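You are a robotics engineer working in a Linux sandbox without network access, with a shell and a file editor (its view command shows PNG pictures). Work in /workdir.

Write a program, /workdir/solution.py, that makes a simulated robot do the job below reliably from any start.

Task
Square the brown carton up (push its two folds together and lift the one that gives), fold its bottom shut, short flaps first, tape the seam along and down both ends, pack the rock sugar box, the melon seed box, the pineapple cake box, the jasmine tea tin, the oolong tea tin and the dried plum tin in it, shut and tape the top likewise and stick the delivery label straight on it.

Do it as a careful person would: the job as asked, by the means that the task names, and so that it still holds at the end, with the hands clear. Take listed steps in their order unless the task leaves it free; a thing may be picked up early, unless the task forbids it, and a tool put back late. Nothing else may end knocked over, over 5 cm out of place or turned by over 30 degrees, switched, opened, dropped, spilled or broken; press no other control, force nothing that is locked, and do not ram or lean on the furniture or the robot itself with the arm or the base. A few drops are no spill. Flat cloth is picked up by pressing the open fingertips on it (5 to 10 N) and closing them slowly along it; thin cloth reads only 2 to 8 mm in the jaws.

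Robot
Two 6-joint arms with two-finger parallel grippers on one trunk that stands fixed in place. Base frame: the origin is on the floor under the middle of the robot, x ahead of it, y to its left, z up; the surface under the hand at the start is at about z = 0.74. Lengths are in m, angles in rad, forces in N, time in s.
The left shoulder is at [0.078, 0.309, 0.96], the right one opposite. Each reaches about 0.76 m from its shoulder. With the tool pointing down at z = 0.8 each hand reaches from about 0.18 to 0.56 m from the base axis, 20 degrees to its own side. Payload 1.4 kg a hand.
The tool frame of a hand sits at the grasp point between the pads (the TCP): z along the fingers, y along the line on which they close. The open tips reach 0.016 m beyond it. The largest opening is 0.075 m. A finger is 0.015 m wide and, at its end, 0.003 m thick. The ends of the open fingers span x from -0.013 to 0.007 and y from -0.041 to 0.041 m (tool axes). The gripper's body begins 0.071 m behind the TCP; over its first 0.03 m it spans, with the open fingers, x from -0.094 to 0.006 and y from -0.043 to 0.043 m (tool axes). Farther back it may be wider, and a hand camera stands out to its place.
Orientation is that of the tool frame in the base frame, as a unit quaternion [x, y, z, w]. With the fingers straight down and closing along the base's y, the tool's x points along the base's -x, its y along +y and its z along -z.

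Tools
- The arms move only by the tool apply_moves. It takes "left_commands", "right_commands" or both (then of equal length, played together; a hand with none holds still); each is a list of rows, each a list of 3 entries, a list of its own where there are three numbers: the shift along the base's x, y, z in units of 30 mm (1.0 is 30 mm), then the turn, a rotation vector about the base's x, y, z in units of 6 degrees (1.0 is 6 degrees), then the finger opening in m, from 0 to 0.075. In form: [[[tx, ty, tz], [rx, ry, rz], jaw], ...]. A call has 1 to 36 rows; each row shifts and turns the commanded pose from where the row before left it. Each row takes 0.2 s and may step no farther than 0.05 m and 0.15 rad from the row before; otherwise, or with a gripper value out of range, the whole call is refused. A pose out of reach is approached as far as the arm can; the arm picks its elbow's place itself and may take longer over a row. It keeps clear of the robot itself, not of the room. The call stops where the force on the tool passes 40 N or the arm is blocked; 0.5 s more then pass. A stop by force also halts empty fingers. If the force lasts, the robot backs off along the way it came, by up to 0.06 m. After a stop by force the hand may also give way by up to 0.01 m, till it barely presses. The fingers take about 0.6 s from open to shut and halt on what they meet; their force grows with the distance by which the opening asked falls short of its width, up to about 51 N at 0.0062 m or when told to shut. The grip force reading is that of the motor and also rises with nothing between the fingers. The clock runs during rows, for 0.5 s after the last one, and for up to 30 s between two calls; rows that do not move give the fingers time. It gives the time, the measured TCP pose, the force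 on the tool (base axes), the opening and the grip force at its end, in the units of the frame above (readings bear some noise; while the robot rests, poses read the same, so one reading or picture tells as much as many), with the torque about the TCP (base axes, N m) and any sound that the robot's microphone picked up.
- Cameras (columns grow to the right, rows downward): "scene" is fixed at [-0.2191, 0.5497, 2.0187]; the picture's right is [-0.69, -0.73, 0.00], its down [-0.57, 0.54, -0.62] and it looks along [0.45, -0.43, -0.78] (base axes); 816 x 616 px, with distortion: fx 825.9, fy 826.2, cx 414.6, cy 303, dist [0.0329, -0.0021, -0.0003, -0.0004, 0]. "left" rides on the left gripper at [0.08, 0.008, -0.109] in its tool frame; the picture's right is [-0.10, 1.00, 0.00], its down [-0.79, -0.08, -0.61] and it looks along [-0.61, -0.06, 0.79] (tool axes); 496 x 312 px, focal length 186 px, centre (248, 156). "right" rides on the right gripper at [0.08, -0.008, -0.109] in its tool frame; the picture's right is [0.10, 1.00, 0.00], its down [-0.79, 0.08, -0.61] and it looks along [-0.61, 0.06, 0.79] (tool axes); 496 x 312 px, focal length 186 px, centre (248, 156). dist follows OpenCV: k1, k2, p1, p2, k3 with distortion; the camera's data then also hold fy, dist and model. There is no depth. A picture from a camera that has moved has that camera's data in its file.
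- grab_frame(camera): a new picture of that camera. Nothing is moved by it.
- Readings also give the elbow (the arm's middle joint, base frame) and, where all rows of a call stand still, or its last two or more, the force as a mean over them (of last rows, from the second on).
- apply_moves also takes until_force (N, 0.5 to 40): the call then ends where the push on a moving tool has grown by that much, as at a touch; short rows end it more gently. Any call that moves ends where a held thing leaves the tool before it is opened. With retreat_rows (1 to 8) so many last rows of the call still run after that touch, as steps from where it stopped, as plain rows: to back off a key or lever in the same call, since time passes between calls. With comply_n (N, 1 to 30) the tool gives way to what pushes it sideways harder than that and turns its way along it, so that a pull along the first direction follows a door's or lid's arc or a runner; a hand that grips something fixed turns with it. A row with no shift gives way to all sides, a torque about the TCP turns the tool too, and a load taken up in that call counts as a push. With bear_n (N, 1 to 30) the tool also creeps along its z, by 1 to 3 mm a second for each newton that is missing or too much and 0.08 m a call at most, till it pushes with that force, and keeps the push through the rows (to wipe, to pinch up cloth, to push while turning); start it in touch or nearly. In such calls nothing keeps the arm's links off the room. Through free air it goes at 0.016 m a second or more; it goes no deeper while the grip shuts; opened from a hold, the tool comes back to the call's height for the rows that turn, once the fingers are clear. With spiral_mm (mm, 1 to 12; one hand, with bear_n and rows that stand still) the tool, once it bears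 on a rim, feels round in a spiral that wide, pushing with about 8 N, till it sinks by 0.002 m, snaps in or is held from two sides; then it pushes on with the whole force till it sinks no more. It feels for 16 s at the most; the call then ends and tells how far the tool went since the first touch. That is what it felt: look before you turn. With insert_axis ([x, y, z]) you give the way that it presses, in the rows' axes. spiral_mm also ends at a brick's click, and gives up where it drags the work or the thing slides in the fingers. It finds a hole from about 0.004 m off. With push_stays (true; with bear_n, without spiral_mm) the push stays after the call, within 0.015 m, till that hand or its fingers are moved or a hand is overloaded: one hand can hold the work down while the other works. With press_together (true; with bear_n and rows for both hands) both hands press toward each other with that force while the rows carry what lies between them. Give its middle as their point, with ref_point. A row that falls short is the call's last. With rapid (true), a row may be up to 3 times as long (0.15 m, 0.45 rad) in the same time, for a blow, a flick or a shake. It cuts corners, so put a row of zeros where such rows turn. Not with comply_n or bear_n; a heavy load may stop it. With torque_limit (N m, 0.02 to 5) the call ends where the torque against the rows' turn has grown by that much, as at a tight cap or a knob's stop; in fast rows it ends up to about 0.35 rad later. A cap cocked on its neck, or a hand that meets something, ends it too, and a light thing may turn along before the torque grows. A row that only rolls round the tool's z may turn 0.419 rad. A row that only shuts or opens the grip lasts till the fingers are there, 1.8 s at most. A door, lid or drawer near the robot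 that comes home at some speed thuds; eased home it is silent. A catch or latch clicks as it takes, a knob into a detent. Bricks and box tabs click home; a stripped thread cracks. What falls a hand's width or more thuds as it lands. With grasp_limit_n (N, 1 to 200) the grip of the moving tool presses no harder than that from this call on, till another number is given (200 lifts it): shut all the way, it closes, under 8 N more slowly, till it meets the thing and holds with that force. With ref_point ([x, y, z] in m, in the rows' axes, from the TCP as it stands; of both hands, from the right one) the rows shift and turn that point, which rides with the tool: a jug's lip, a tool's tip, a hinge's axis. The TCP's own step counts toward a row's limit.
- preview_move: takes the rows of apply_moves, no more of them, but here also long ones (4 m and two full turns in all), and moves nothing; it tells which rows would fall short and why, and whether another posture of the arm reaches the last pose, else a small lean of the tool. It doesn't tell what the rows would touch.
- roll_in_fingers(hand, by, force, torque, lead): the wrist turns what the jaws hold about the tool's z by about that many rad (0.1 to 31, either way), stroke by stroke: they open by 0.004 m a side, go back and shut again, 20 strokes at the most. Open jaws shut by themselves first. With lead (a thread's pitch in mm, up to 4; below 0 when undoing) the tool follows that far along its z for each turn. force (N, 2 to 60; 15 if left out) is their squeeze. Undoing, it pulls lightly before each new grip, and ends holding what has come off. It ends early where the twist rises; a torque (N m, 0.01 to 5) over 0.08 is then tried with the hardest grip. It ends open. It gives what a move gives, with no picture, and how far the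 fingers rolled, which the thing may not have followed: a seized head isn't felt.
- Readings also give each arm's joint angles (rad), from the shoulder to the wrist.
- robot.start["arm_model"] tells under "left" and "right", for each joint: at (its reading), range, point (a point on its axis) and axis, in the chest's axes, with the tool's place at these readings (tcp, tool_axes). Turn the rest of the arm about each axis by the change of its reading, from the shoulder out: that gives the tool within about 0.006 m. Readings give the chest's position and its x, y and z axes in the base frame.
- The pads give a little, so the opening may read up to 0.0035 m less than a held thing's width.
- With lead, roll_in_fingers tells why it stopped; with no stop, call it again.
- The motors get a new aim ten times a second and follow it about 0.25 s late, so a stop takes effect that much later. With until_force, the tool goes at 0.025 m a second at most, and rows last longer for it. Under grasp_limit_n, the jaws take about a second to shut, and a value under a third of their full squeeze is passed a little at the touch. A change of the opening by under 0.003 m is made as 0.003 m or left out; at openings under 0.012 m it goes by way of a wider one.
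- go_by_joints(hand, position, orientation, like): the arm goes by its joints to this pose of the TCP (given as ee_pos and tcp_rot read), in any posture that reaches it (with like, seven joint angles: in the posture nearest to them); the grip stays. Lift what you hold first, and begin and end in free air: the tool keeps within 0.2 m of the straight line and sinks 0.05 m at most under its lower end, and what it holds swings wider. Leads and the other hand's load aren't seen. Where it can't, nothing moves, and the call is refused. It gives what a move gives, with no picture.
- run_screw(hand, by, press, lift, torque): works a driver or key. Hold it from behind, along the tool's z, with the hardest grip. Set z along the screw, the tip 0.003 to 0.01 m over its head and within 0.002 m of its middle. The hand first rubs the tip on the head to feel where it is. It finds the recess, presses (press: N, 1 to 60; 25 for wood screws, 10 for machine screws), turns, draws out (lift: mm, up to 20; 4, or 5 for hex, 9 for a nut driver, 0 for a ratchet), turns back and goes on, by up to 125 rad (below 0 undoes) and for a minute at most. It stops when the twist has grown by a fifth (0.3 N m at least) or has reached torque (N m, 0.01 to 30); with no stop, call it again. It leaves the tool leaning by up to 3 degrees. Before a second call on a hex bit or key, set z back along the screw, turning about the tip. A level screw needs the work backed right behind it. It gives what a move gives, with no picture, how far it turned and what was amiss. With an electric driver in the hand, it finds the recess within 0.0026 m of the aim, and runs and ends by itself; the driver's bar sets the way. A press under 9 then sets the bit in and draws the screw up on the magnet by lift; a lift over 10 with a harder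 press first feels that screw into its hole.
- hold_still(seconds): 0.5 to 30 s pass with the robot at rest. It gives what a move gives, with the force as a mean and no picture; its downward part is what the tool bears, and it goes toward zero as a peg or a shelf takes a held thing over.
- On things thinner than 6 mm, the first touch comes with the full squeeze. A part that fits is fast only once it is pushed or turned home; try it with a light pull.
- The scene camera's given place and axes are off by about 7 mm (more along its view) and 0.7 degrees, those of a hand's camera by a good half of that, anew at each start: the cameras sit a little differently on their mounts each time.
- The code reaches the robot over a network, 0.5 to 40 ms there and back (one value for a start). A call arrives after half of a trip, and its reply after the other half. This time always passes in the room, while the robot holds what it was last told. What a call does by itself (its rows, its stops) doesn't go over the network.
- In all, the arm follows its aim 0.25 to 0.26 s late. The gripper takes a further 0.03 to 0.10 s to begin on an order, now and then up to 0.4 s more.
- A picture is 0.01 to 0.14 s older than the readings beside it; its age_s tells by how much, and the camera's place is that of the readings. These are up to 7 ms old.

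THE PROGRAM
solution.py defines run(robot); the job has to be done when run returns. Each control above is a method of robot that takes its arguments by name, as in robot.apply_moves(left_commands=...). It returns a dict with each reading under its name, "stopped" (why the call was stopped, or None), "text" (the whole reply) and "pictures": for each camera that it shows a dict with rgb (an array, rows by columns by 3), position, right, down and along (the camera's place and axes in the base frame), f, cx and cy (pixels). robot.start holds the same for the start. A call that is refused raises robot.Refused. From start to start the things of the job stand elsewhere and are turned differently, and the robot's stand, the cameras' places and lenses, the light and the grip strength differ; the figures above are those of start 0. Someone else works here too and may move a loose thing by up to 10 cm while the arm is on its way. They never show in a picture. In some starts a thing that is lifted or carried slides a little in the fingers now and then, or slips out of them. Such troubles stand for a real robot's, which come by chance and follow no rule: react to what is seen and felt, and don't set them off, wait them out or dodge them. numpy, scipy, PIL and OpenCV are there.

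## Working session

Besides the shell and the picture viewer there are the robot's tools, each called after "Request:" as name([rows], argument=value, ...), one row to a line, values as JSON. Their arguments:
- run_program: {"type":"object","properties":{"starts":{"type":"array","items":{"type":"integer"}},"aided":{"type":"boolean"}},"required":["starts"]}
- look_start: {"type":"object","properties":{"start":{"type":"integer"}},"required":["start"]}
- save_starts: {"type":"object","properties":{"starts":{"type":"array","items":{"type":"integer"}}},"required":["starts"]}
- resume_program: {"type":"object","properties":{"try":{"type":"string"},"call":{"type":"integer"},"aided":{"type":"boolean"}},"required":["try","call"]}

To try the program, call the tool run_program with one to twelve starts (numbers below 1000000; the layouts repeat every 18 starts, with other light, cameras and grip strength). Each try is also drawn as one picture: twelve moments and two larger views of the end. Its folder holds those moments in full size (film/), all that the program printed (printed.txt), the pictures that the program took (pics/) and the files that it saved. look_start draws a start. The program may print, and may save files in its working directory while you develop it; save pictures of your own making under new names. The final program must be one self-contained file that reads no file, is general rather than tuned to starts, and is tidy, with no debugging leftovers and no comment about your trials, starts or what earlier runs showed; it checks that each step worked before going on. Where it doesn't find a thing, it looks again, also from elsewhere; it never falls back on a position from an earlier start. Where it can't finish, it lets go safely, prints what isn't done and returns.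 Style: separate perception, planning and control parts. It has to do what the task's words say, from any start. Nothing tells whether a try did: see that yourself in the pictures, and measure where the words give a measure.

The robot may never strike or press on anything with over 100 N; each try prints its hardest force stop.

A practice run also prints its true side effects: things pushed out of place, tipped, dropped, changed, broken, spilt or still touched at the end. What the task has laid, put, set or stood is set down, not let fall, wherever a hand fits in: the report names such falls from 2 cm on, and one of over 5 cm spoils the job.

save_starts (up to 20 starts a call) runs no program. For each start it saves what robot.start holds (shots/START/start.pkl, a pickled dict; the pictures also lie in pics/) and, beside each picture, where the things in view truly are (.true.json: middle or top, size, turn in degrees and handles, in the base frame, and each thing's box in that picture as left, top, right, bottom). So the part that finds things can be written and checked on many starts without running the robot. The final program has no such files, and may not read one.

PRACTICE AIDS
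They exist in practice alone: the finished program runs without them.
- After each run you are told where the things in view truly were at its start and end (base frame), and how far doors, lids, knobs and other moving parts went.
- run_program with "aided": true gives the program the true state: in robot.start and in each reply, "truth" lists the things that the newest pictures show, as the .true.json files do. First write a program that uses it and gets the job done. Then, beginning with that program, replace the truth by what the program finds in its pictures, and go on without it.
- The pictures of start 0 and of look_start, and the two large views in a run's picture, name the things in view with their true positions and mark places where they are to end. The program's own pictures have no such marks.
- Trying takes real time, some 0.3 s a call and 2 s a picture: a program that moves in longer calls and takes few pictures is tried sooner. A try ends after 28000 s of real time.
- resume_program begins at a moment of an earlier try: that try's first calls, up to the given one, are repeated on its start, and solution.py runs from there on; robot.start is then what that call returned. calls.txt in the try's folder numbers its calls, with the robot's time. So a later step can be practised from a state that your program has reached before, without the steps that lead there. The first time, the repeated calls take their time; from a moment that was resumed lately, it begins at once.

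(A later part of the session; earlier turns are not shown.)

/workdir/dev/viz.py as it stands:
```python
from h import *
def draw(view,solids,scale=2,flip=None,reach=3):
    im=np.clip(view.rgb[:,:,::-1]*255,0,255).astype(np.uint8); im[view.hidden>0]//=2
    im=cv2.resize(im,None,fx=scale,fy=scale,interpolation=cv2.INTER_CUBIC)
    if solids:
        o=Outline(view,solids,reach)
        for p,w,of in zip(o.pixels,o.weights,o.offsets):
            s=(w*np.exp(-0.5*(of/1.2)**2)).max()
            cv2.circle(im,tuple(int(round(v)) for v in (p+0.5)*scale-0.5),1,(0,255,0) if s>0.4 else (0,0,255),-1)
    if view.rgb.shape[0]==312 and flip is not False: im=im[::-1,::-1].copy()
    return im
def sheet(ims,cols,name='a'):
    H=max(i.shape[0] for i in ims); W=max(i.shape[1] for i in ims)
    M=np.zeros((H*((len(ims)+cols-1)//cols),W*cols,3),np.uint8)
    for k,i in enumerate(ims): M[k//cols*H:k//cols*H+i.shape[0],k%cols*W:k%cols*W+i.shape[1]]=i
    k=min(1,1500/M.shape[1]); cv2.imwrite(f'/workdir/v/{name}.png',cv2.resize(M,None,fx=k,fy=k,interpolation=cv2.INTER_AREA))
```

Request:
run_program(starts=[64,65,66,68,71,72,73,74,75,76,77,78], aided=true)

```text
start 64: the program ran to its end; ended at 2299 s after 1078 calls; force stops 0; side effects: tea carton front top is still touched; tp gun is still touched; picture: runs/120_start64/film.png
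truly, at the start (base frame, m): brown carton middle [0.299, -0.045, 0.742], turned -90.0 degrees; rock sugar box middle [0.21, 0.305, 0.758], turned -28.0 degrees; brown carton inside top [0.254, -0.045, 0.818], turned -90.0 degrees; melon seed box middle [0.551, 0.267, 0.759], turned 110.0 degrees; pineapple cake box middle [0.225, 0.179, 0.755], turned -103.0 degrees; jasmine tea tin middle [0.527, 0.153, 0.76], turned -40.0 degrees; oolong tea tin middle [0.426, 0.13, 0.76], turned -121.0 degrees; dried plum tin middle [0.421, 0.281, 0.757], turned 50.0 degrees; delivery label middle [0.529, 0.01, 0.815], turned -90.0 degrees; brown carton left wall middle [0.299, -0.01, 0.748], turned to 2.0 degrees (shut 90.0, open 0.0); brown carton front top flap middle [0.388, -0.045, 0.742], turned to 0.0 degrees (shut 90.0, open 0.0); brown carton left top flap middle [0.384, -0.01, 0.748], turned to 0.0 degrees (shut 90.0, open 0.0); brown carton back wall middle [0.299, -0.195, 0.751], turned to 178.0 degrees (shut 90.0, open 0.0); brown carton back top flap middle [0.388, -0.195, 0.751], turned to 0.0 degrees (shut 90.0, open 0.0); brown carton front bottom flap middle [0.21, -0.045, 0.742], turned to 0.0 degrees (shut 90.0, open 0.0); brown carton left bottom flap middle [0.214, -0.01, 0.748], turned to 0.0 degrees (shut 90.0, open 0.0)
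truly, at the end (base frame, m): brown carton middle [0.501, -0.105, 0.792], turned -54.0 degrees; delivery label middle [0.529, 0.01, 0.815], turned -90.0 degrees; brown carton front top flap middle [0.47, -0.127, 0.843], turned to 90.2 degrees (shut 90.0, open 0.0); brown carton left top flap middle [0.396, -0.09, 0.838], turned to 91.5 degrees (shut 90.0, open 0.0); red tape gun middle [0.304, 0.041, 0.952], turned -54.0 degrees; brown carton back top flap middle [0.408, -0.173, 0.843], turned to 90.1 degrees (shut 90.0, open 0.0); brown carton left wall middle [0.374, -0.059, 0.792], turned to 89.6 degrees (shut 90.0, open 0.0); brown carton right top flap middle [0.482, -0.21, 0.839], turned to 89.9 degrees (shut 90.0, open 0.0); label feeder middle [0.555, 0.01, 0.777], turned -90.0 degrees; brown carton back wall middle [0.377, -0.196, 0.792], turned to 90.4 degrees (shut 90.0, open 0.0); brown carton right wall middle [0.504, -0.241, 0.792], turned to 89.6 degrees (shut 90.0, open 0.0); carton leaflet middle [0.713, -0.32, 0.873], turned -90.0 degrees
truly, parts that move: brown carton left wall turns from 90 (shut) to 0 (open) degrees: 2 at the start, 2 to 135 on the way, 89.6 at the end; brown carton front top flap turns from 90 (shut) to 0 (open) degrees: 0 at the start, -1 to 90.3 on the way, 90.2 at the end; brown carton left top flap turns from 90 (shut) to 0 (open) degrees: 0 at the start, -1.5 to 153.4 on the way, 91.5 at the end; brown carton back wall turns from 90 (shut) to 0 (open) degrees: 178 at the start, 45 to 178 on the way, 90.4 at the end; brown carton back top flap turns from 90 (shut) to 0 (open) degrees: 0 at the start, -1.8 to 90.3 on the way, 90.1 at the end; brown carton front bottom flap turns from 90 (shut) to 0 (open) degrees: 0 at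 the start, -2 to 90.3 on the way, 90 at the end; brown carton left bottom flap turns from 90 (shut) to 0 (open) degrees: 0 at the start, 0 to 155.5 on the way, 90.3 at the end; brown carton back bottom flap turns from 90 (shut) to 0 (open) degrees: 0 at the start, 0 to 90.3 on the way, 90 at the end
TROUBLE in 8 a pose is out of reach | perform:2681 < manoeuvre:2707 < lay_tape:3104 < tape:3119 call 1078 recovered at [133, 346, 550, 873, 876, 943, 1010]

start 65: the program ran to its end; ended at 1886 s after 856 calls; force stops 0; side effects: none; picture: runs/120_start65/film.png
truly, at the start (base frame, m): rock sugar box middle [0.285, 0.217, 0.758], turned 1.0 degrees; brown carton inside top [0.343, -0.172, 0.818], turned -104.0 degrees; melon seed box middle [0.474, 0.027, 0.759], turned 14.0 degrees; pineapple cake box middle [0.512, 0.194, 0.755], turned -158.0 degrees; jasmine tea tin middle [0.353, 0.089, 0.76], turned 28.0 degrees; oolong tea tin middle [0.66, 0.014, 0.76], turned -2.0 degrees; dried plum tin middle [0.558, 0.087, 0.757], turned -28.0 degrees; delivery label middle [0.579, -0.09, 0.815], turned -90.0 degrees; brown carton left wall middle [0.395, -0.149, 0.748], turned to 2.0 degrees (shut 90.0, open 0.0); brown carton back wall middle [0.35, -0.328, 0.751], turned to 178.0 degrees (shut 90.0, open 0.0); brown carton front bottom flap middle [0.3, -0.161, 0.742], turned to 0.0 degrees (shut 90.0, open 0.0); brown carton left bottom flap middle [0.312, -0.128, 0.748], turned to 0.0 degrees (shut 90.0, open 0.0); brown carton front top flap middle [0.472, -0.204, 0.742], turned to 0.0 degrees (shut 90.0, open 0.0); brown carton left top flap middle [0.477, -0.169, 0.748], turned to 0.0 degrees (shut 90.0, open 0.0); brown carton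 back bottom flap middle [0.264, -0.307, 0.751], turned to 0.0 degrees (shut 90.0, open 0.0); brown carton back top flap middle [0.436, -0.35, 0.751], turned to 0.0 degrees (shut 90.0, open 0.0)
truly, at the end (base frame, m): brown carton middle [0.57, 0.085, 0.792], turned -117.0 degrees; delivery label middle [0.473, 0.138, 0.845], turned -28.0 degrees; red tape gun middle [0.371, -0.545, 0.769], turned 17.0 degrees
truly, parts that move: brown carton left wall turns from 90 (shut) to 0 (open) degrees: 2 at the start, 2 to 96.6 on the way, 89.9 at the end; brown carton back wall turns from 90 (shut) to 0 (open) degrees: 178 at the start, 45 to 178 on the way, 90.1 at the end; brown carton front bottom flap turns from 90 (shut) to 0 (open) degrees: 0 at the start, -2.2 to 90.3 on the way, 90 at the end; brown carton left bottom flap turns from 90 (shut) to 0 (open) degrees: 0 at the start, 0 to 152.2 on the way, 89.7 at the end; brown carton front top flap turns from 90 (shut) to 0 (open) degrees: 0 at the start, -1 to 90.3 on the way, 90.1 at the end; brown carton left top flap turns from 90 (shut) to 0 (open) degrees: 0 at the start, -1.4 to 150.3 on the way, 89.9 at the end; brown carton back bottom flap turns from 90 (shut) to 0 (open) degrees: 0 at the start, 0 to 90.3 on the way, 90 at the end; brown carton back top flap turns from 90 (shut) to 0 (open) degrees: 0 at the start, -2 to 90.1 on the way, 89.7 at the end
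DONE recovered at []

start 66: the program ran to its end; ended at 632 s after 294 calls; force stops 0; side effects: tea carton back bottom is still touched; tea carton right bottom is still touched; picture: runs/120_start66/film.png
truly, at the start (base frame, m): brown carton middle [0.5, -0.048, 0.742], turned -85.0 degrees; rock sugar box middle [0.392, 0.275, 0.758], turned 57.0 degrees; brown carton inside top [0.455, -0.052, 0.818], turned -85.0 degrees; melon seed box middle [0.502, 0.233, 0.759], turned 36.0 degrees; pineapple cake box middle [0.499, 0.132, 0.755], turned -41.0 degrees; jasmine tea tin middle [0.632, 0.176, 0.76], turned -52.0 degrees; oolong tea tin middle [0.77, 0.181, 0.76], turned 44.0 degrees; dried plum tin middle [0.687, 0.26, 0.757], turned -84.0 degrees; delivery label middle [0.74, 0.022, 0.815], turned -88.0 degrees; brown carton front bottom flap middle [0.411, -0.055, 0.742], turned to 0.0 degrees (shut 90.0, open 0.0); brown carton left bottom flap middle [0.412, -0.02, 0.748], turned to 0.0 degrees (shut 90.0, open 0.0); brown carton back bottom flap middle [0.423, -0.205, 0.751], turned to 0.0 degrees (shut 90.0, open 0.0); brown carton left wall middle [0.497, -0.013, 0.748], turned to 2.0 degrees (shut 90.0, open 0.0); brown carton back wall middle [0.512, -0.198, 0.751], turned to 178.0 degrees (shut 90.0, open 0.0); brown carton left top flap middle [0.582, -0.007, 0.748], turned to 0.0 degrees (shut 90.0, open 0.0); brown carton front top flap middle [0.588, -0.041, 0.742], turned to 0.0 degrees (shut 90.0, open 0.0)
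truly, at the end (base frame, m): brown carton middle [0.385, -0.195, 0.866], turned -51.0 degrees; rock sugar box middle [0.392, 0.275, 0.758], turned 57.0 degrees; brown carton inside top [0.445, -0.147, 0.912], turned -51.0 degrees; melon seed box middle [0.502, 0.233, 0.759], turned 36.0 degrees; pineapple cake box middle [0.499, 0.132, 0.755], turned -41.0 degrees; jasmine tea tin middle [0.632, 0.176, 0.76], turned -52.0 degrees; oolong tea tin middle [0.77, 0.181, 0.76], turned 44.0 degrees; dried plum tin middle [0.687, 0.26, 0.757], turned -84.0 degrees; delivery label middle [0.74, 0.022, 0.815], turned -88.0 degrees; brown carton right bottom flap middle [0.495, -0.206, 0.908], turned to 98.2 degrees (shut 90.0, open 0.0); brown carton left bottom flap middle [0.399, -0.093, 0.914], turned to 90.0 degrees (shut 90.0, open 0.0); brown carton front bottom flap middle [0.385, -0.195, 0.955], turned to -0.4 degrees (shut 90.0, open 0.0); brown carton right wall middle [0.517, -0.236, 0.867], turned to 87.4 degrees (shut 90.0, open 0.0); brown carton back bottom flap middle [0.491, -0.118, 0.949], turned to 35.0 degrees (shut 90.0, open 0.0); brown carton left wall middle [0.377, -0.062, 0.867], turned to 87.4 degrees (shut 90.0, open 0.0); brown carton back wall middle [0.509, -0.104, 0.867], turned to 92.6 degrees (shut 90.0, open 0.0)
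truly, parts that move: brown carton front bottom flap turns from 90 (shut) to 0 (open) degrees: 0 at the start, -0.4 to 1.4 on the way, -0.4 at the end; brown carton left bottom flap turns from 90 (shut) to 0 (open) degrees: 0 at the start, 0 to 150.7 on the way, 90 at the end; brown carton back bottom flap turns from 90 (shut) to 0 (open) degrees: 0 at the start, 0 to 49 on the way, 35 at the end; brown carton left wall turns from 90 (shut) to 0 (open) degrees: 2 at the start, 2 to 135 on the way, 87.4 at the end; brown carton back wall turns from 90 (shut) to 0 (open) degrees: 178 at the start, 45 to 178 on the way, 92.6 at the end; brown carton left top flap turns from 90 (shut) to 0 (open) degrees: 0 at the start, 0 to 0.9 on the way, 0.8 at the end; brown carton front top flap turns from 90 (shut) to 0 (open) degrees: 0 at the start, -2 to 0.5 on the way, 0.1 at the end; brown carton right bottom flap turns from 90 (shut) to 0 (open) degrees: -0 at the start, -0 to 141.6 on the way, 98.2 at the end
TROUBLE in 4 stopped in row 5 (left hand): the arm was blocked | perform:2679 < manoeuvre:2707 < fold_long_flaps:3040 < tape:3116 call 294 recovered at [180, 210, 239, 267]

start 68: the program ran to its end; ended at 1864 s after 839 calls; force stops 0; side effects: none; picture: runs/120_start68/film.png
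truly, at the start (base frame, m): brown carton middle [0.352, -0.226, 0.742], turned -92.0 degrees; rock sugar box middle [0.257, 0.132, 0.758], turned 43.0 degrees; brown carton inside top [0.308, -0.225, 0.818], turned -92.0 degrees; melon seed box middle [0.364, 0.091, 0.759], turned -55.0 degrees; pineapple cake box middle [0.57, 0.122, 0.755], turned -83.0 degrees; jasmine tea tin middle [0.325, -0.048, 0.76], turned 120.0 degrees; oolong tea tin middle [0.435, 0.001, 0.76], turned 0.0 degrees; dried plum tin middle [0.481, 0.082, 0.757], turned 122.0 degrees; delivery label middle [0.587, -0.086, 0.815], turned -90.0 degrees; brown carton left wall middle [0.354, -0.191, 0.748], turned to 2.0 degrees (shut 90.0, open 0.0); brown carton left bottom flap middle [0.269, -0.188, 0.748], turned to 0.0 degrees (shut 90.0, open 0.0); brown carton front bottom flap middle [0.264, -0.223, 0.742], turned to 0.0 degrees (shut 90.0, open 0.0); brown carton left top flap middle [0.439, -0.194, 0.748], turned to 0.0 degrees (shut 90.0, open 0.0); brown carton front top flap middle [0.441, -0.23, 0.742], turned to 0.0 degrees (shut 90.0, open 0.0); brown carton back wall middle [0.347, -0.376, 0.751], turned to 178.0 degrees (shut 90.0, open 0.0); brown carton back bottom flap middle [0.258, -0.373, 0.751], turned to 0.0 degrees (shut 90.0, open 0.0)
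truly, at the end (base frame, m): brown carton middle [0.599, 0.075, 0.792], turned -117.0 degrees; delivery label middle [0.496, 0.121, 0.845], turned -27.0 degrees
truly, parts that move: brown carton left wall turns from 90 (shut) to 0 (open) degrees: 2 at the start, 2 to 97.2 on the way, 89.8 at the end; brown carton left bottom flap turns from 90 (shut) to 0 (open) degrees: 0 at the start, 0 to 157.7 on the way, 91.3 at the end; brown carton front bottom flap turns from 90 (shut) to 0 (open) degrees: 0 at the start, -2.7 to 90.3 on the way, 90 at the end; brown carton left top flap turns from 90 (shut) to 0 (open) degrees: 0 at the start, -0.6 to 151.9 on the way, 90.7 at the end; brown carton front top flap turns from 90 (shut) to 0 (open) degrees: 0 at the start, -1 to 90.3 on the way, 90.1 at the end; brown carton back wall turns from 90 (shut) to 0 (open) degrees: 178 at the start, 45 to 178 on the way, 90.2 at the end; brown carton back bottom flap turns from 90 (shut) to 0 (open) degrees: 0 at the start, 0 to 90.3 on the way, 90 at the end; brown carton right bottom flap turns from 90 (shut) to 0 (open) degrees: -0 at the start, -0 to 140 on the way, 89.7 at the end
DONE recovered at []

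start 71: the program ran to its end; ended at 1841 s after 915 calls; force stops 0; side effects: none; picture: runs/120_start71/film.png
truly, at the start (base frame, m): brown carton middle [0.437, -0.151, 0.742], turned -93.0 degrees; rock sugar box middle [0.574, 0.239, 0.758], turned 177.0 degrees; brown carton inside top [0.392, -0.149, 0.818], turned -93.0 degrees; melon seed box middle [0.525, 0.013, 0.759], turned 143.0 degrees; pineapple cake box middle [0.418, 0.005, 0.755], turned 82.0 degrees; jasmine tea tin middle [0.275, 0.031, 0.76], turned 61.0 degrees; oolong tea tin middle [0.649, 0.185, 0.76], turned 34.0 degrees; dried plum tin middle [0.502, 0.15, 0.757], turned 132.0 degrees; delivery label middle [0.629, -0.04, 0.815], turned -90.0 degrees; brown carton front bottom flap middle [0.348, -0.147, 0.742], turned to 0.0 degrees (shut 90.0, open 0.0); brown carton left bottom flap middle [0.354, -0.112, 0.748], turned to 0.0 degrees (shut 90.0, open 0.0); brown carton back bottom flap middle [0.341, -0.297, 0.751], turned to 0.0 degrees (shut 90.0, open 0.0); brown carton left wall middle [0.438, -0.116, 0.748], turned to 2.0 degrees (shut 90.0, open 0.0); brown carton back wall middle [0.43, -0.301, 0.751], turned to 178.0 degrees (shut 90.0, open 0.0); brown carton front top flap middle [0.526, -0.155, 0.742], turned to 0.0 degrees (shut 90.0, open 0.0); brown carton left top flap middle [0.523, -0.12, 0.748], turned to 0.0 degrees (shut 90.0, open 0.0)
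truly, at the end (base frame, m): brown carton middle [0.428, 0.068, 0.792], turned -111.0 degrees; delivery label middle [0.384, 0.087, 0.845], turned -21.0 degrees; red tape gun middle [0.431, -0.5, 0.769], turned 5.0 degrees; brown carton left top flap middle [0.383, 0.165, 0.837], turned to 92.8 degrees (shut 90.0, open 0.0); brown carton left wall middle [0.397, 0.201, 0.792], turned to 89.9 degrees (shut 90.0, open 0.0); brown carton back top flap middle [0.32, 0.11, 0.843], turned to 89.9 degrees (shut 90.0, open 0.0)
truly, parts that move: brown carton front bottom flap turns from 90 (shut) to 0 (open) degrees: 0 at the start, -2.3 to 90.3 on the way, 90 at the end; brown carton left bottom flap turns from 90 (shut) to 0 (open) degrees: 0 at the start, 0 to 150.3 on the way, 89.7 at the end; brown carton back bottom flap turns from 90 (shut) to 0 (open) degrees: 0 at the start, -0.2 to 90.3 on the way, 90 at the end; brown carton left wall turns from 90 (shut) to 0 (open) degrees: 2 at the start, 2 to 98.1 on the way, 89.9 at the end; brown carton back wall turns from 90 (shut) to 0 (open) degrees: 178 at the start, 45 to 178 on the way, 90.1 at the end; brown carton front top flap turns from 90 (shut) to 0 (open) degrees: 0 at the start, -0.9 to 90.3 on the way, 90.2 at the end; brown carton left top flap turns from 90 (shut) to 0 (open) degrees: 0 at the start, -1.5 to 155.2 on the way, 92.8 at the end; brown carton right bottom flap turns from 90 (shut) to 0 (open) degrees: -0 at the start, -0 to 140.5 on the way, 89.7 at the end
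DONE recovered at []

start 72: the program ran to its end; ended at 2115 s after 997 calls; force stops 0; side effects: none; picture: runs/120_start72/film.png
truly, at the start (base frame, m): rock sugar box middle [0.603, 0.145, 0.758], turned 8.0 degrees; brown carton inside top [0.366, -0.162, 0.818], turned -86.0 degrees; melon seed box middle [0.45, 0.15, 0.759], turned 157.0 degrees; pineapple cake box middle [0.66, -0.007, 0.755], turned -118.0 degrees; jasmine tea tin middle [0.34, 0.171, 0.76], turned -101.0 degrees; oolong tea tin middle [0.47, 0.046, 0.76], turned 104.0 degrees; dried plum tin middle [0.544, 0.015, 0.757], turned -81.0 degrees; delivery label middle [0.629, -0.14, 0.815], turned -90.0 degrees; brown carton left bottom flap middle [0.324, -0.13, 0.748], turned to 0.0 degrees (shut 90.0, open 0.0); brown carton front bottom flap middle [0.322, -0.165, 0.742], turned to 0.0 degrees (shut 90.0, open 0.0); brown carton left wall middle [0.408, -0.123, 0.748], turned to 2.0 degrees (shut 90.0, open 0.0); brown carton back bottom flap middle [0.333, -0.314, 0.751], turned to 0.0 degrees (shut 90.0, open 0.0); brown carton left top flap middle [0.493, -0.117, 0.748], turned to 0.0 degrees (shut 90.0, open 0.0); brown carton back wall middle [0.422, -0.308, 0.751], turned to 178.0 degrees (shut 90.0, open 0.0); brown carton front top flap middle [0.5, -0.152, 0.742], turned to 0.0 degrees (shut 90.0, open 0.0); brown carton back top flap middle [0.511, -0.301, 0.751], turned to 0.0 degrees (shut 90.0, open 0.0)
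truly, at the end (base frame, m): brown carton middle [0.45, 0.01, 0.792], turned -116.0 degrees; delivery label middle [0.405, 0.027, 0.845], turned -25.0 degrees
truly, parts that move: brown carton left bottom flap turns from 90 (shut) to 0 (open) degrees: 0 at the start, 0 to 153.2 on the way, 89.7 at the end; brown carton front bottom flap turns from 90 (shut) to 0 (open) degrees: 0 at the start, -2.8 to 90.3 on the way, 90 at the end; brown carton left wall turns from 90 (shut) to 0 (open) degrees: 2 at the start, 2 to 135 on the way, 89.3 at the end; brown carton back bottom flap turns from 90 (shut) to 0 (open) degrees: 0 at the start, -0.1 to 90.3 on the way, 90 at the end; brown carton left top flap turns from 90 (shut) to 0 (open) degrees: 0 at the start, -1.5 to 149.7 on the way, 89.8 at the end; brown carton back wall turns from 90 (shut) to 0 (open) degrees: 178 at the start, 45 to 178 on the way, 90.7 at the end; brown carton front top flap turns from 90 (shut) to 0 (open) degrees: 0 at the start, -0.7 to 90.3 on the way, 90.1 at the end; brown carton back top flap turns from 90 (shut) to 0 (open) degrees: 0 at the start, -2.4 to 90.3 on the way, 89.9 at the end
DONE recovered at [116, 146, 697, 727]

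start 73: the program ran to its end; ended at 2094 s after 967 calls; force stops 1, the hardest at 40 N; side effects: none; picture: runs/120_start73/film.png
truly, at the start (base frame, m): rock sugar box middle [0.599, 0.136, 0.758], turned -101.0 degrees; brown carton inside top [0.371, -0.141, 0.818], turned -114.0 degrees; melon seed box middle [0.479, 0.181, 0.759], turned 26.0 degrees; pineapple cake box middle [0.694, 0.06, 0.755], turned 163.0 degrees; jasmine tea tin middle [0.327, 0.125, 0.76], turned 53.0 degrees; oolong tea tin middle [0.43, 0.081, 0.76], turned -174.0 degrees; dried plum tin middle [0.57, 0.036, 0.757], turned 80.0 degrees; delivery label middle [0.633, -0.088, 0.815], turned -98.0 degrees; brown carton back bottom flap middle [0.269, -0.261, 0.751], turned to 0.0 degrees (shut 90.0, open 0.0); brown carton front bottom flap middle [0.33, -0.124, 0.742], turned to 0.0 degrees (shut 90.0, open 0.0); brown carton left bottom flap middle [0.348, -0.093, 0.748], turned to 0.0 degrees (shut 90.0, open 0.0); brown carton back wall middle [0.351, -0.297, 0.751], turned to 178.0 degrees (shut 90.0, open 0.0); brown carton left wall middle [0.426, -0.127, 0.748], turned to 2.0 degrees (shut 90.0, open 0.0); brown carton back top flap middle [0.432, -0.333, 0.751], turned to 0.0 degrees (shut 90.0, open 0.0); brown carton front top flap middle [0.493, -0.196, 0.742], turned to 0.0 degrees (shut 90.0, open 0.0); brown carton left top flap middle [0.503, -0.162, 0.748], turned to 0.0 degrees (shut 90.0, open 0.0)
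truly, at the end (base frame, m): brown carton middle [0.434, 0.022, 0.792], turned -118.0 degrees; delivery label middle [0.392, 0.049, 0.845], turned -27.0 degrees
truly, parts that move: brown carton back bottom flap turns from 90 (shut) to 0 (open) degrees: 0 at the start, 0 to 90.3 on the way, 90 at the end; brown carton front bottom flap turns from 90 (shut) to 0 (open) degrees: 0 at the start, -3.1 to 90.3 on the way, 90 at the end; brown carton left bottom flap turns from 90 (shut) to 0 (open) degrees: 0 at the start, 0 to 159.4 on the way, 92.6 at the end; brown carton back wall turns from 90 (shut) to 0 (open) degrees: 178 at the start, 45 to 178 on the way, 90.1 at the end; brown carton left wall turns from 90 (shut) to 0 (open) degrees: 2 at the start, 2 to 135 on the way, 89.9 at the end; brown carton back top flap turns from 90 (shut) to 0 (open) degrees: 0 at the start, -2.7 to 90.3 on the way, 90 at the end; brown carton front top flap turns from 90 (shut) to 0 (open) degrees: 0 at the start, -0.4 to 90.3 on the way, 90.1 at the end; brown carton left top flap turns from 90 (shut) to 0 (open) degrees: 0 at the start, -1.4 to 156 on the way, 93.4 at the end
DONE recovered at [92, 194, 577]

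start 74: the program ran to its end; ended at 1046 s after 491 calls; force stops 0; side effects: none; picture: runs/120_start74/film.png
truly, at the start (base frame, m): brown carton middle [0.414, -0.255, 0.742], turned -70.0 degrees; rock sugar box middle [0.398, 0.015, 0.758], turned 84.0 degrees; brown carton inside top [0.372, -0.271, 0.818], turned -70.0 degrees; melon seed box middle [0.569, -0.056, 0.759], turned -124.0 degrees; pineapple cake box middle [0.7, -0.083, 0.755], turned -158.0 degrees; jasmine tea tin middle [0.486, 0.099, 0.76], turned -179.0 degrees; oolong tea tin middle [0.661, 0.047, 0.76], turned 134.0 degrees; dried plum tin middle [0.457, -0.059, 0.757], turned 82.0 degrees; delivery label middle [0.649, -0.212, 0.815], turned -95.0 degrees; brown carton left bottom flap middle [0.322, -0.252, 0.748], turned to 0.0 degrees (shut 90.0, open 0.0); brown carton front bottom flap middle [0.331, -0.286, 0.742], turned to 0.0 degrees (shut 90.0, open 0.0); brown carton left wall middle [0.402, -0.223, 0.748], turned to 2.0 degrees (shut 90.0, open 0.0); brown carton left top flap middle [0.482, -0.193, 0.748], turned to 0.0 degrees (shut 90.0, open 0.0); brown carton front top flap middle [0.497, -0.225, 0.742], turned to 0.0 degrees (shut 90.0, open 0.0); brown carton back bottom flap middle [0.383, -0.427, 0.751], turned to 0.0 degrees (shut 90.0, open 0.0); brown carton back wall middle [0.466, -0.396, 0.751], turned to 178.0 degrees (shut 90.0, open 0.0)
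truly, at the end (base frame, m): brown carton middle [0.426, -0.123, 0.792], turned -13.0 degrees; rock sugar box middle [0.417, -0.055, 0.758], turned -42.0 degrees; melon seed box middle [0.562, 0.131, 0.759], turned 180.0 degrees; pineapple cake box middle [0.7, -0.083, 0.755], turned -158.0 degrees; jasmine tea tin middle [0.479, -0.174, 0.767], turned 169.0 degrees; oolong tea tin middle [0.661, 0.047, 0.76], turned 134.0 degrees; dried plum tin middle [0.464, -0.241, 0.764], turned 22.0 degrees; delivery label middle [0.649, -0.212, 0.815], turned -95.0 degrees; brown carton left top flap middle [0.298, -0.173, 0.877], turned to 0.0 degrees (shut 90.0, open 0.0); brown carton front top flap middle [0.426, -0.123, 0.881], turned to 0.3 degrees (shut 90.0, open 0.0); brown carton left wall middle [0.298, -0.173, 0.792], turned to 92.2 degrees (shut 90.0, open 0.0); brown carton front bottom flap middle [0.418, -0.16, 0.742], turned to 90.2 degrees (shut 90.0, open 0.0); brown carton back top flap middle [0.387, -0.271, 0.881], turned to 1.1 degrees (shut 90.0, open 0.0); brown carton back bottom flap middle [0.395, -0.234, 0.742], turned to 90.0 degrees (shut 90.0, open 0.0); brown carton back wall middle [0.387, -0.271, 0.792], turned to 87.8 degrees (shut 90.0, open 0.0); brown carton right top flap middle [0.516, -0.222, 0.877], turned to -0.0 degrees (shut 90.0, open 0.0)
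truly, parts that move: brown carton left bottom flap turns from 90 (shut) to 0 (open) degrees: 0 at the start, 0 to 151.3 on the way, 89.8 at the end; brown carton front bottom flap turns from 90 (shut) to 0 (open) degrees: 0 at the start, -2.4 to 90.3 on the way, 90.2 at the end; brown carton left wall turns from 90 (shut) to 0 (open) degrees: 2 at the start, 2 to 135 on the way, 92.2 at the end; brown carton left top flap turns from 90 (shut) to 0 (open) degrees: 0 at the start, 0 to 0 on the way, 0 at the end; brown carton front top flap turns from 90 (shut) to 0 (open) degrees: 0 at the start, -1.2 to 1.4 on the way, 0.3 at the end; brown carton back bottom flap turns from 90 (shut) to 0 (open) degrees: 0 at the start, 0 to 90.3 on the way, 90 at the end; brown carton back wall turns from 90 (shut) to 0 (open) degrees: 178 at the start, 45 to 178 on the way, 87.8 at the end; brown carton back top flap turns from 90 (shut) to 0 (open) degrees: 0 at the start, 0 to 1.3 on the way, 1.1 at the end
    return _nx.concatenate(arrs, 0, dtype=dtype, casting=casting)
           ~~~~~~~~~~~~~~~^^^^^^^^^^^^^^^^^^^^^^^^^^^^^^^^^^^^^^^
ValueError: need at least one array to concatenate
 call 491 recovered at [478]

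start 75: the program ran to its end; ended at 2029 s after 938 calls; force stops 0; side effects: none; picture: runs/120_start75/film.png
truly, at the start (base frame, m): brown carton middle [0.397, -0.244, 0.742], turned -83.0 degrees; rock sugar box middle [0.328, 0.072, 0.758], turned -166.0 degrees; brown carton inside top [0.352, -0.249, 0.818], turned -83.0 degrees; melon seed box middle [0.606, 0.113, 0.759], turned 10.0 degrees; pineapple cake box middle [0.278, 0.156, 0.755], turned 96.0 degrees; jasmine tea tin middle [0.472, 0.11, 0.76], turned -86.0 degrees; oolong tea tin middle [0.4, -0.057, 0.76], turned 161.0 degrees; dried plum tin middle [0.507, 0.02, 0.757], turned -114.0 degrees; delivery label middle [0.669, -0.085, 0.815], turned -70.0 degrees; brown carton left wall middle [0.392, -0.209, 0.748], turned to 2.0 degrees (shut 90.0, open 0.0); brown carton left bottom flap middle [0.308, -0.219, 0.748], turned to 0.0 degrees (shut 90.0, open 0.0); brown carton front bottom flap middle [0.309, -0.255, 0.742], turned to 0.0 degrees (shut 90.0, open 0.0); brown carton back wall middle [0.415, -0.392, 0.751], turned to 178.0 degrees (shut 90.0, open 0.0); brown carton left top flap middle [0.477, -0.198, 0.748], turned to 0.0 degrees (shut 90.0, open 0.0); brown carton front top flap middle [0.485, -0.233, 0.742], turned to 0.0 degrees (shut 90.0, open 0.0); brown carton back bottom flap middle [0.327, -0.403, 0.751], turned to 0.0 degrees (shut 90.0, open 0.0)
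truly, at the end (base frame, m): brown carton middle [0.46, -0.017, 0.792], turned -116.0 degrees; brown carton inside top [0.391, 0.017, 0.748], turned -116.0 degrees; delivery label middle [0.419, 0.005, 0.845], turned -26.0 degrees
truly, parts that move: brown carton left wall turns from 90 (shut) to 0 (open) degrees: 2 at the start, 2 to 135 on the way, 90.7 at the end; brown carton left bottom flap turns from 90 (shut) to 0 (open) degrees: 0 at the start, 0 to 156.3 on the way, 90.6 at the end; brown carton front bottom flap turns from 90 (shut) to 0 (open) degrees: 0 at the start, -2.6 to 90.3 on the way, 90 at the end; brown carton back wall turns from 90 (shut) to 0 (open) degrees: 178 at the start, 45 to 178 on the way, 89.3 at the end; brown carton left top flap turns from 90 (shut) to 0 (open) degrees: 0 at the start, -1.5 to 154.5 on the way, 92.4 at the end; brown carton front top flap turns from 90 (shut) to 0 (open) degrees: 0 at the start, -1.1 to 90.1 on the way, 90 at the end; brown carton back bottom flap turns from 90 (shut) to 0 (open) degrees: 0 at the start, 0 to 90.3 on the way, 90 at the end; brown carton back top flap turns from 90 (shut) to 0 (open) degrees: 0 at the start, -2.2 to 90.3 on the way, 89.8 at the end
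DONE recovered at [272]

start 76: the program ran to its end; ended at 2098 s after 1014 calls; force stops 0; side effects: none; picture: runs/120_start76/film.png
truly, at the start (base frame, m): brown carton middle [0.473, -0.29, 0.742], turned -68.0 degrees; rock sugar box middle [0.53, -0.104, 0.758], turned 82.0 degrees; brown carton inside top [0.432, -0.307, 0.818], turned -68.0 degrees; melon seed box middle [0.686, -0.004, 0.759], turned -68.0 degrees; pineapple cake box middle [0.425, 0.086, 0.755], turned -134.0 degrees; jasmine tea tin middle [0.319, 0.011, 0.76], turned -159.0 degrees; oolong tea tin middle [0.546, -0.012, 0.76], turned 4.0 degrees; dried plum tin middle [0.396, -0.085, 0.757], turned -101.0 degrees; delivery label middle [0.657, -0.183, 0.815], turned -69.0 degrees; brown carton left bottom flap middle [0.381, -0.289, 0.748], turned to 0.0 degrees (shut 90.0, open 0.0); brown carton front bottom flap middle [0.391, -0.323, 0.742], turned to 0.0 degrees (shut 90.0, open 0.0); brown carton left wall middle [0.46, -0.258, 0.748], turned to 2.0 degrees (shut 90.0, open 0.0); brown carton back bottom flap middle [0.447, -0.463, 0.751], turned to 0.0 degrees (shut 90.0, open 0.0); brown carton back wall middle [0.529, -0.43, 0.751], turned to 178.0 degrees (shut 90.0, open 0.0); brown carton left top flap middle [0.539, -0.226, 0.748], turned to 0.0 degrees (shut 90.0, open 0.0); brown carton front top flap middle [0.556, -0.257, 0.742], turned to 0.0 degrees (shut 90.0, open 0.0)
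truly, at the end (base frame, m): brown carton middle [0.464, -0.022, 0.792], turned -117.0 degrees; brown carton inside top [0.395, 0.013, 0.748], turned -117.0 degrees; delivery label middle [0.424, 0.003, 0.845], turned -27.0 degrees
truly, parts that move: brown carton left bottom flap turns from 90 (shut) to 0 (open) degrees: 0 at the start, 0 to 154.9 on the way, 89.9 at the end; brown carton front bottom flap turns from 90 (shut) to 0 (open) degrees: 0 at the start, -2.4 to 90.3 on the way, 90 at the end; brown carton left wall turns from 90 (shut) to 0 (open) degrees: 2 at the start, 2 to 135 on the way, 89.9 at the end; brown carton back bottom flap turns from 90 (shut) to 0 (open) degrees: 0 at the start, -0.6 to 90.3 on the way, 90 at the end; brown carton back wall turns from 90 (shut) to 0 (open) degrees: 178 at the start, 45 to 178 on the way, 90.1 at the end; brown carton left top flap turns from 90 (shut) to 0 (open) degrees: 0 at the start, -1.5 to 154.8 on the way, 92.7 at the end; brown carton front top flap turns from 90 (shut) to 0 (open) degrees: 0 at the start, -1 to 90.3 on the way, 90.1 at the end; brown carton back top flap turns from 90 (shut) to 0 (open) degrees: 0 at the start, -2.2 to 90.3 on the way, 89.9 at the end
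DONE recovered at [857, 886]

start 77: the program ran to its end; ended at 1849 s after 884 calls; force stops 0; side effects: none; picture: runs/120_start77/film.png
truly, at the start (base frame, m): brown carton middle [0.442, -0.226, 0.742], turned -98.0 degrees; rock sugar box middle [0.34, 0.131, 0.758], turned 131.0 degrees; brown carton inside top [0.398, -0.22, 0.818], turned -98.0 degrees; melon seed box middle [0.671, 0.105, 0.759], turned 12.0 degrees; pineapple cake box middle [0.577, -0.005, 0.755], turned -168.0 degrees; jasmine tea tin middle [0.458, 0.103, 0.76], turned -96.0 degrees; oolong tea tin middle [0.459, -0.027, 0.76], turned 47.0 degrees; dried plum tin middle [0.367, 0.01, 0.757], turned -178.0 degrees; delivery label middle [0.679, -0.152, 0.815], turned -82.0 degrees; brown carton left bottom flap middle [0.363, -0.18, 0.748], turned to 0.0 degrees (shut 90.0, open 0.0); brown carton front bottom flap middle [0.354, -0.214, 0.742], turned to 0.0 degrees (shut 90.0, open 0.0); brown carton left wall middle [0.447, -0.191, 0.748], turned to 2.0 degrees (shut 90.0, open 0.0); brown carton back bottom flap middle [0.333, -0.362, 0.751], turned to 0.0 degrees (shut 90.0, open 0.0); brown carton back wall middle [0.421, -0.375, 0.751], turned to 178.0 degrees (shut 90.0, open 0.0); brown carton left top flap middle [0.531, -0.203, 0.748], turned to 0.0 degrees (shut 90.0, open 0.0); brown carton front top flap middle [0.53, -0.239, 0.742], turned to 0.0 degrees (shut 90.0, open 0.0)
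truly, at the end (base frame, m): brown carton middle [0.465, -0.025, 0.792], turned -119.0 degrees; brown carton inside top [0.397, 0.012, 0.748], turned -119.0 degrees; delivery label middle [0.426, -0.009, 0.845], turned -28.0 degrees
truly, parts that move: brown carton left bottom flap turns from 90 (shut) to 0 (open) degrees: 0 at the start, 0 to 154.1 on the way, 89.7 at the end; brown carton front bottom flap turns from 90 (shut) to 0 (open) degrees: 0 at the start, -2.4 to 90.3 on the way, 90 at the end; brown carton left wall turns from 90 (shut) to 0 (open) degrees: 2 at the start, 2 to 135 on the way, 90 at the end; brown carton back bottom flap turns from 90 (shut) to 0 (open) degrees: 0 at the start, 0 to 90.4 on the way, 90 at the end; brown carton back wall turns from 90 (shut) to 0 (open) degrees: 178 at the start, 45 to 178 on the way, 90 at the end; brown carton left top flap turns from 90 (shut) to 0 (open) degrees: 0 at the start, -0.4 to 149.5 on the way, 89.9 at the end; brown carton front top flap turns from 90 (shut) to 0 (open) degrees: 0 at the start, -1.8 to 90.3 on the way, 90.2 at the end; brown carton back top flap turns from 90 (shut) to 0 (open) degrees: 0 at the start, -2.5 to 90.3 on the way, 89.9 at the end
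DONE recovered at []

start 78: the program ran to its end; ended at 1812 s after 841 calls; force stops 0; side effects: none; picture: runs/120_start78/film.png
truly, at the start (base frame, m): brown carton middle [0.45, -0.204, 0.742], turned -71.0 degrees; rock sugar box middle [0.365, 0.137, 0.758], turned -10.0 degrees; brown carton inside top [0.408, -0.219, 0.818], turned -71.0 degrees; melon seed box middle [0.485, 0.147, 0.759], turned 136.0 degrees; pineapple cake box middle [0.649, 0.107, 0.755], turned -103.0 degrees; jasmine tea tin middle [0.415, 0.01, 0.76], turned 158.0 degrees; oolong tea tin middle [0.76, 0.069, 0.76], turned -36.0 degrees; dried plum tin middle [0.538, -0.003, 0.757], turned 33.0 degrees; delivery label middle [0.656, -0.058, 0.815], turned -97.0 degrees; brown carton left bottom flap middle [0.358, -0.198, 0.748], turned to 0.0 degrees (shut 90.0, open 0.0); brown carton front bottom flap middle [0.366, -0.233, 0.742], turned to 0.0 degrees (shut 90.0, open 0.0); brown carton left wall middle [0.439, -0.171, 0.748], turned to 2.0 degrees (shut 90.0, open 0.0); brown carton back bottom flap middle [0.414, -0.375, 0.751], turned to 0.0 degrees (shut 90.0, open 0.0); brown carton left top flap middle [0.519, -0.144, 0.748], turned to 0.0 degrees (shut 90.0, open 0.0); brown carton front top flap middle [0.534, -0.176, 0.742], turned to 0.0 degrees (shut 90.0, open 0.0); brown carton back wall middle [0.498, -0.346, 0.751], turned to 178.0 degrees (shut 90.0, open 0.0)
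truly, at the end (base frame, m): brown carton middle [0.447, 0.037, 0.792], turned -118.0 degrees; delivery label middle [0.405, 0.06, 0.845], turned -27.0 degrees; brown carton left top flap middle [0.413, 0.138, 0.838], turned to 91.5 degrees (shut 90.0, open 0.0); brown carton back top flap middle [0.345, 0.091, 0.843], turned to 89.9 degrees (shut 90.0, open 0.0)
truly, parts that move: brown carton left bottom flap turns from 90 (shut) to 0 (open) degrees: 0 at the start, 0 to 151.1 on the way, 89.7 at the end; brown carton front bottom flap turns from 90 (shut) to 0 (open) degrees: 0 at the start, -2.1 to 90.3 on the way, 90 at the end; brown carton left wall turns from 90 (shut) to 0 (open) degrees: 2 at the start, 2 to 135 on the way, 90 at the end; brown carton back bottom flap turns from 90 (shut) to 0 (open) degrees: 0 at the start, -0.3 to 90.3 on the way, 90 at the end; brown carton left top flap turns from 90 (shut) to 0 (open) degrees: 0 at the start, -1.1 to 153 on the way, 91.5 at the end; brown carton front top flap turns from 90 (shut) to 0 (open) degrees: 0 at the start, -1 to 90.3 on the way, 90.2 at the end; brown carton back wall turns from 90 (shut) to 0 (open) degrees: 178 at the start, 45 to 178 on the way, 90 at the end; brown carton back top flap turns from 90 (shut) to 0 (open) degrees: 0 at the start, -2.1 to 90.3 on the way, 89.9 at the end
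DONE recovered at []
```

```bash
cd /workdir; cat > dev/lg.sh <<'E'
#!/bin/bash
# lg.sh RUN starts... : troubles in the logs
r=$1; shift
for s in "$@"; do echo "== $s"; grep -E "^[0-9]+ |Trying|at leg|TROUBLE|quite|short:|recover at" /workdir/runs/${r}_start$s/log.txt | sed -E 's/ B( -?[0-9]+){4} T( -?[0-9]+){4}//; s/^([0-9]+) [a-z_]+ call ([0-9]+).*/[\1:\2]/; s/Trying again: //; s/   recover at call ([0-9]+).*/(rec \1)/; s/  +/ /g' | cut -c1-230 | awk '!(/^\[/||/^\(/){ if(seen[substr($0,1,60)]++>0) next } {printf "%s ", $0} END{print ""}' | cut -c1-1500; done
E
dev/lg.sh 120 64 66 72 73 74 75 76; grep -h "short:" runs/120*/log.txt | cut -c1-260 | sort | uniq -c | head
```

```text
== 64
[0:64] [1:121] no way to move the carton. (rec 133) [2:188] [3:232] the seam is not taped. (rec 346) [4:416] [5:457]  at leg 1 of 2 [ 422 -123 792] y-13 t90 sh90 [-1. 5. 6.] 0.068 the right hand is not where it should be. (rec 550) [6:708] [7:761]  short: ['left hand out of reach, approached as far as the arm can: row 14 (row 14: the arm would meet the other arm; short by 0.003 m and 0.017 rad)']  at leg 11 of 17 [ 501 -105 792] y-54 t90 sh90 [-1. 5. -4.] 0.0 a pose is out of reach. (rec 873)  short: ['right hand out of reach, approached as far as the arm can: row 2 (row 2: the arm would meet the other arm; short by 0.004 m and 0.0 rad)'] (rec 876)  at leg 11 of 17 [ 501 -105 792] y-54 t90 sh90 [-1. 4. -4.] 0.0 (rec 943)  at leg 11 of 17 [ 501 -105 792] y-54 t90 sh90 [-1. 6. -4.] 0.0 (rec 1010) TROUBLE in 8 a pose is out of reach | perform:2681 < manoeuvre:2707 < lay_tape:3104 < tape:3119 call 1078 
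== 66
[0:61] [1:103] [2:118] [3:159]  at leg 6 of 17 [ 389 -181 867] y-55 t90 sh89 [1. 3. 2.] 0.0027 stopped in row 5 (left hand): the arm was blocked. (rec 180)  at leg 9 of 17 [ 388 -182 867] y-55 t90 sh87 [ 1. -0. 2.] 0.0027 (rec 210)  at leg 9 of 16 [ 387 -191 866] y-52 t90 sh87 [ 1. 2. -0.] 0.0027 (rec 239)  at leg 7 of 15 [ 386 -193 866] y-51 t90 sh88 [ 2. 1. -1.] 0.0027 (rec 267)  at leg 7 of 15 [ 385 -195 866] y-51 t90 sh87 [ 0. 1. -0.] 0.0027 TROUBLE in 4 stopped in row 5 (left hand): the arm was blocked | perform:2679 < manoeuvre:2707 < fold_long_flaps:3040 < tape:3116 call 294 
== 72
[0:67]  at leg 7 of 13 [ 368 -105 742] y-98 t0 sh2 [ 1. -2. -1.] 0.0651 the carton has not given. (rec 116)  at leg 7 of 13 [ 368 -105 742] y-98 t0 sh2 [-1. -2. 1.] 0.0648 (rec 146) [1:203] [2:229] [3:275] [4:393] [5:434] [6:662] the right flap has sprung back. (rec 697) (rec 727) [7:779] [8:910] [9:928] [10:993] [11:997] 
== 73
[0:67]  at leg 5 of 13 [ 402 -137 742] y-107 t0 sh2 [-22. -30. 3.] [ -24. -67. -123.] 0.0 0.0 stopped in row 9 (left hand): the force on the tool passed its limit at 40 N (the readings are from after the stop). (rec 92) [1:136] [2:162]  at leg 8 of 13 [ 314 -148 866] y-92 t90 sh87 [-5. 40. 30.] 0.0 the left hand is not where it should be. (rec 194) [3:232] [4:362] [5:406]  at leg 4 of 5 [ 422 -121 792] y-13 t90 sh90 [-3. 2. 21.] 0.0494 the right hand is not where it should be. (rec 577) [6:698] [7:754] [8:882] [9:900] [10:963] [11:967] 
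== 74
[0:67] [1:169] [2:186] [3:227] [4:361] [5:401]  at leg 0 of 5 [ 426 -123 792] y-13 t90 sh92 [ 0. 105. 15.] 0.033 stopped in row 15 (right hand): the held thing left the tool. (rec 478) 
== 75
[0:67] [1:177] [2:203] [3:244] the carton is not to be seen as it should be. (rec 272) [4:408] [5:453] [6:674] [7:728] [8:853] [9:871] [10:934] [11:938] 
== 76
[0:67] [1:190] [2:207] [3:250] [4:410] [5:464] [6:684] [7:740] the seam is not taped. (rec 857)  at leg 4 of 17 [ 513 -100 792] y-50 t90 sh90 [-16. 20. -6.] 0.0505 the left hand is not where it should be. (rec 886) [8:922] [9:942] [10:1010] [11:1014] 
      1    short: ['left hand out of reach, approached as far as the arm can: row 1 (row 1: the arm would meet the other arm; short by 0.005 m and 0.017 rad)']
      1    short: ['left hand out of reach, approached as far as the arm can: row 14 (row 14: the arm would meet the other arm; short by 0.003 m and 0.017 rad)']
      1    short: ['left hand out of reach, approached as far as the arm can: row 15 (row 15: the arm would meet the other arm; short by 0.008 m and 0.017 rad)']
      1    short: ['left hand out of reach, approached as far as the arm can: row 15 (row 15: the arm would meet the other arm; short by 0.01 m and 0.035 rad)']
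      1    short: ['left hand out of reach, approached as far as the arm can: row 15 (row 15: the arm would meet the other arm; short by 0.011 m and 0.035 rad)']
      1    short: ['left hand out of reach, approached as far as the arm can: row 18 (row 18: the arm would meet the other arm; short by 0.016 m and 0.052 rad)']
      1    short: ['left hand out of reach, approached as far as the arm can: row 2 (row 2: the arm would meet the other arm; short by 0.007 m and 0.017 rad)']
      2    short: ['left hand out of reach, approached as far as the arm can: row 2 (row 2: the arm would meet the other arm; short by 0.013 m and 0.035 rad)']
      1    short: ['right hand out of reach, approached as far as the arm can: row 2 (row 2: the arm would meet the other arm; short by 0.004 m and 0.0 rad)']
      1    short: ['right hand out of reach, approached as far as the arm can: row 9 (row 9: the arm would meet the other arm; short by 0.005 m and 0.0 rad)']
```

```bash
cd /workdir; cat dev/ze.py; python3 - <<'E'
import cv2,numpy as np,glob
im=cv2.imread('/workdir/runs/120_start76/film.png'); print(im.shape)
print(sorted(glob.glob('/workdir/runs/120_start76/film/*')))
E
```

```text
"""zoom on the end walls: ze.py RUN [RUN..]: rectified best view of each end and the top"""
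from viz import *
def rect(v,c,k):
    out=(c.along,-c.along)[k]; side=np.cross(Z,out)
    u,z=np.meshgrid(np.arange(-0.08,0.08,0.0008),np.arange(0.006,-0.1,-0.0008))
    P=c.top()+(HALF_LENGTH+BOARD/2)*out+u.reshape(-1,1)*side+z.reshape(-1,1)*Z
    px=v.project(P).astype(np.float32).reshape(*u.shape,2)
    im=cv2.remap(v.rgb,px[...,0],px[...,1],cv2.INTER_CUBIC); im=im/max(1e-3,np.percentile(im,85))*0.7
    im=np.clip(im[:,:,::-1]*255,0,255).astype(np.uint8).copy()
    for d in range(0,100,10): cv2.line(im,(0,int((6+d)/0.8)),(5,int((6+d)/0.8)),(0,255,255))
    return im
if __name__=='__main__':
    ims=[]
    for run in sys.argv[1:]:
        for n,cam,v,th,T in views(run):
            c=th.get('carton')
            if not isinstance(c,Carton) or c.lying or not c.is_shut(): continue
            for k,(spots,out) in enumerate(c.tape_spots()[1:]):
                if unit(v.position-spots[2])@out>0.4 and v.shows(spots).all():
                    im=rect(v,c,k); cv2.putText(im,f"{run[-2:]} {n} {'RL'[k]} {tape_shown(v,c,spots,out).astype(int)}",(8,128),0,0.4,(0,255,255)); ims.append(im)
    sheet(ims,7); print(len(ims))
(1000, 1280, 3)
['/workdir/runs/120_start76/film/00_0s.png', '/workdir/runs/120_start76/film/01_477s.png', '/workdir/runs/120_start76/film/02_947s.png', '/workdir/runs/120_start76/film/03_1112s.png', '/workdir/runs/120_start76/film/04_1280s.png', '/workdir/runs/120_start76/film/05_1421s.png', '/workdir/runs/120_start76/film/06_1774s.png', '/workdir/runs/120_start76/film/07_1881s.png', '/workdir/runs/120_start76/film/08_1932s.png', '/workdir/runs/120_start76/film/09_1993s.png', '/workdir/runs/120_start76/film/10_2057s.png', '/workdir/runs/120_start76/film/11_2098s.png']
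```

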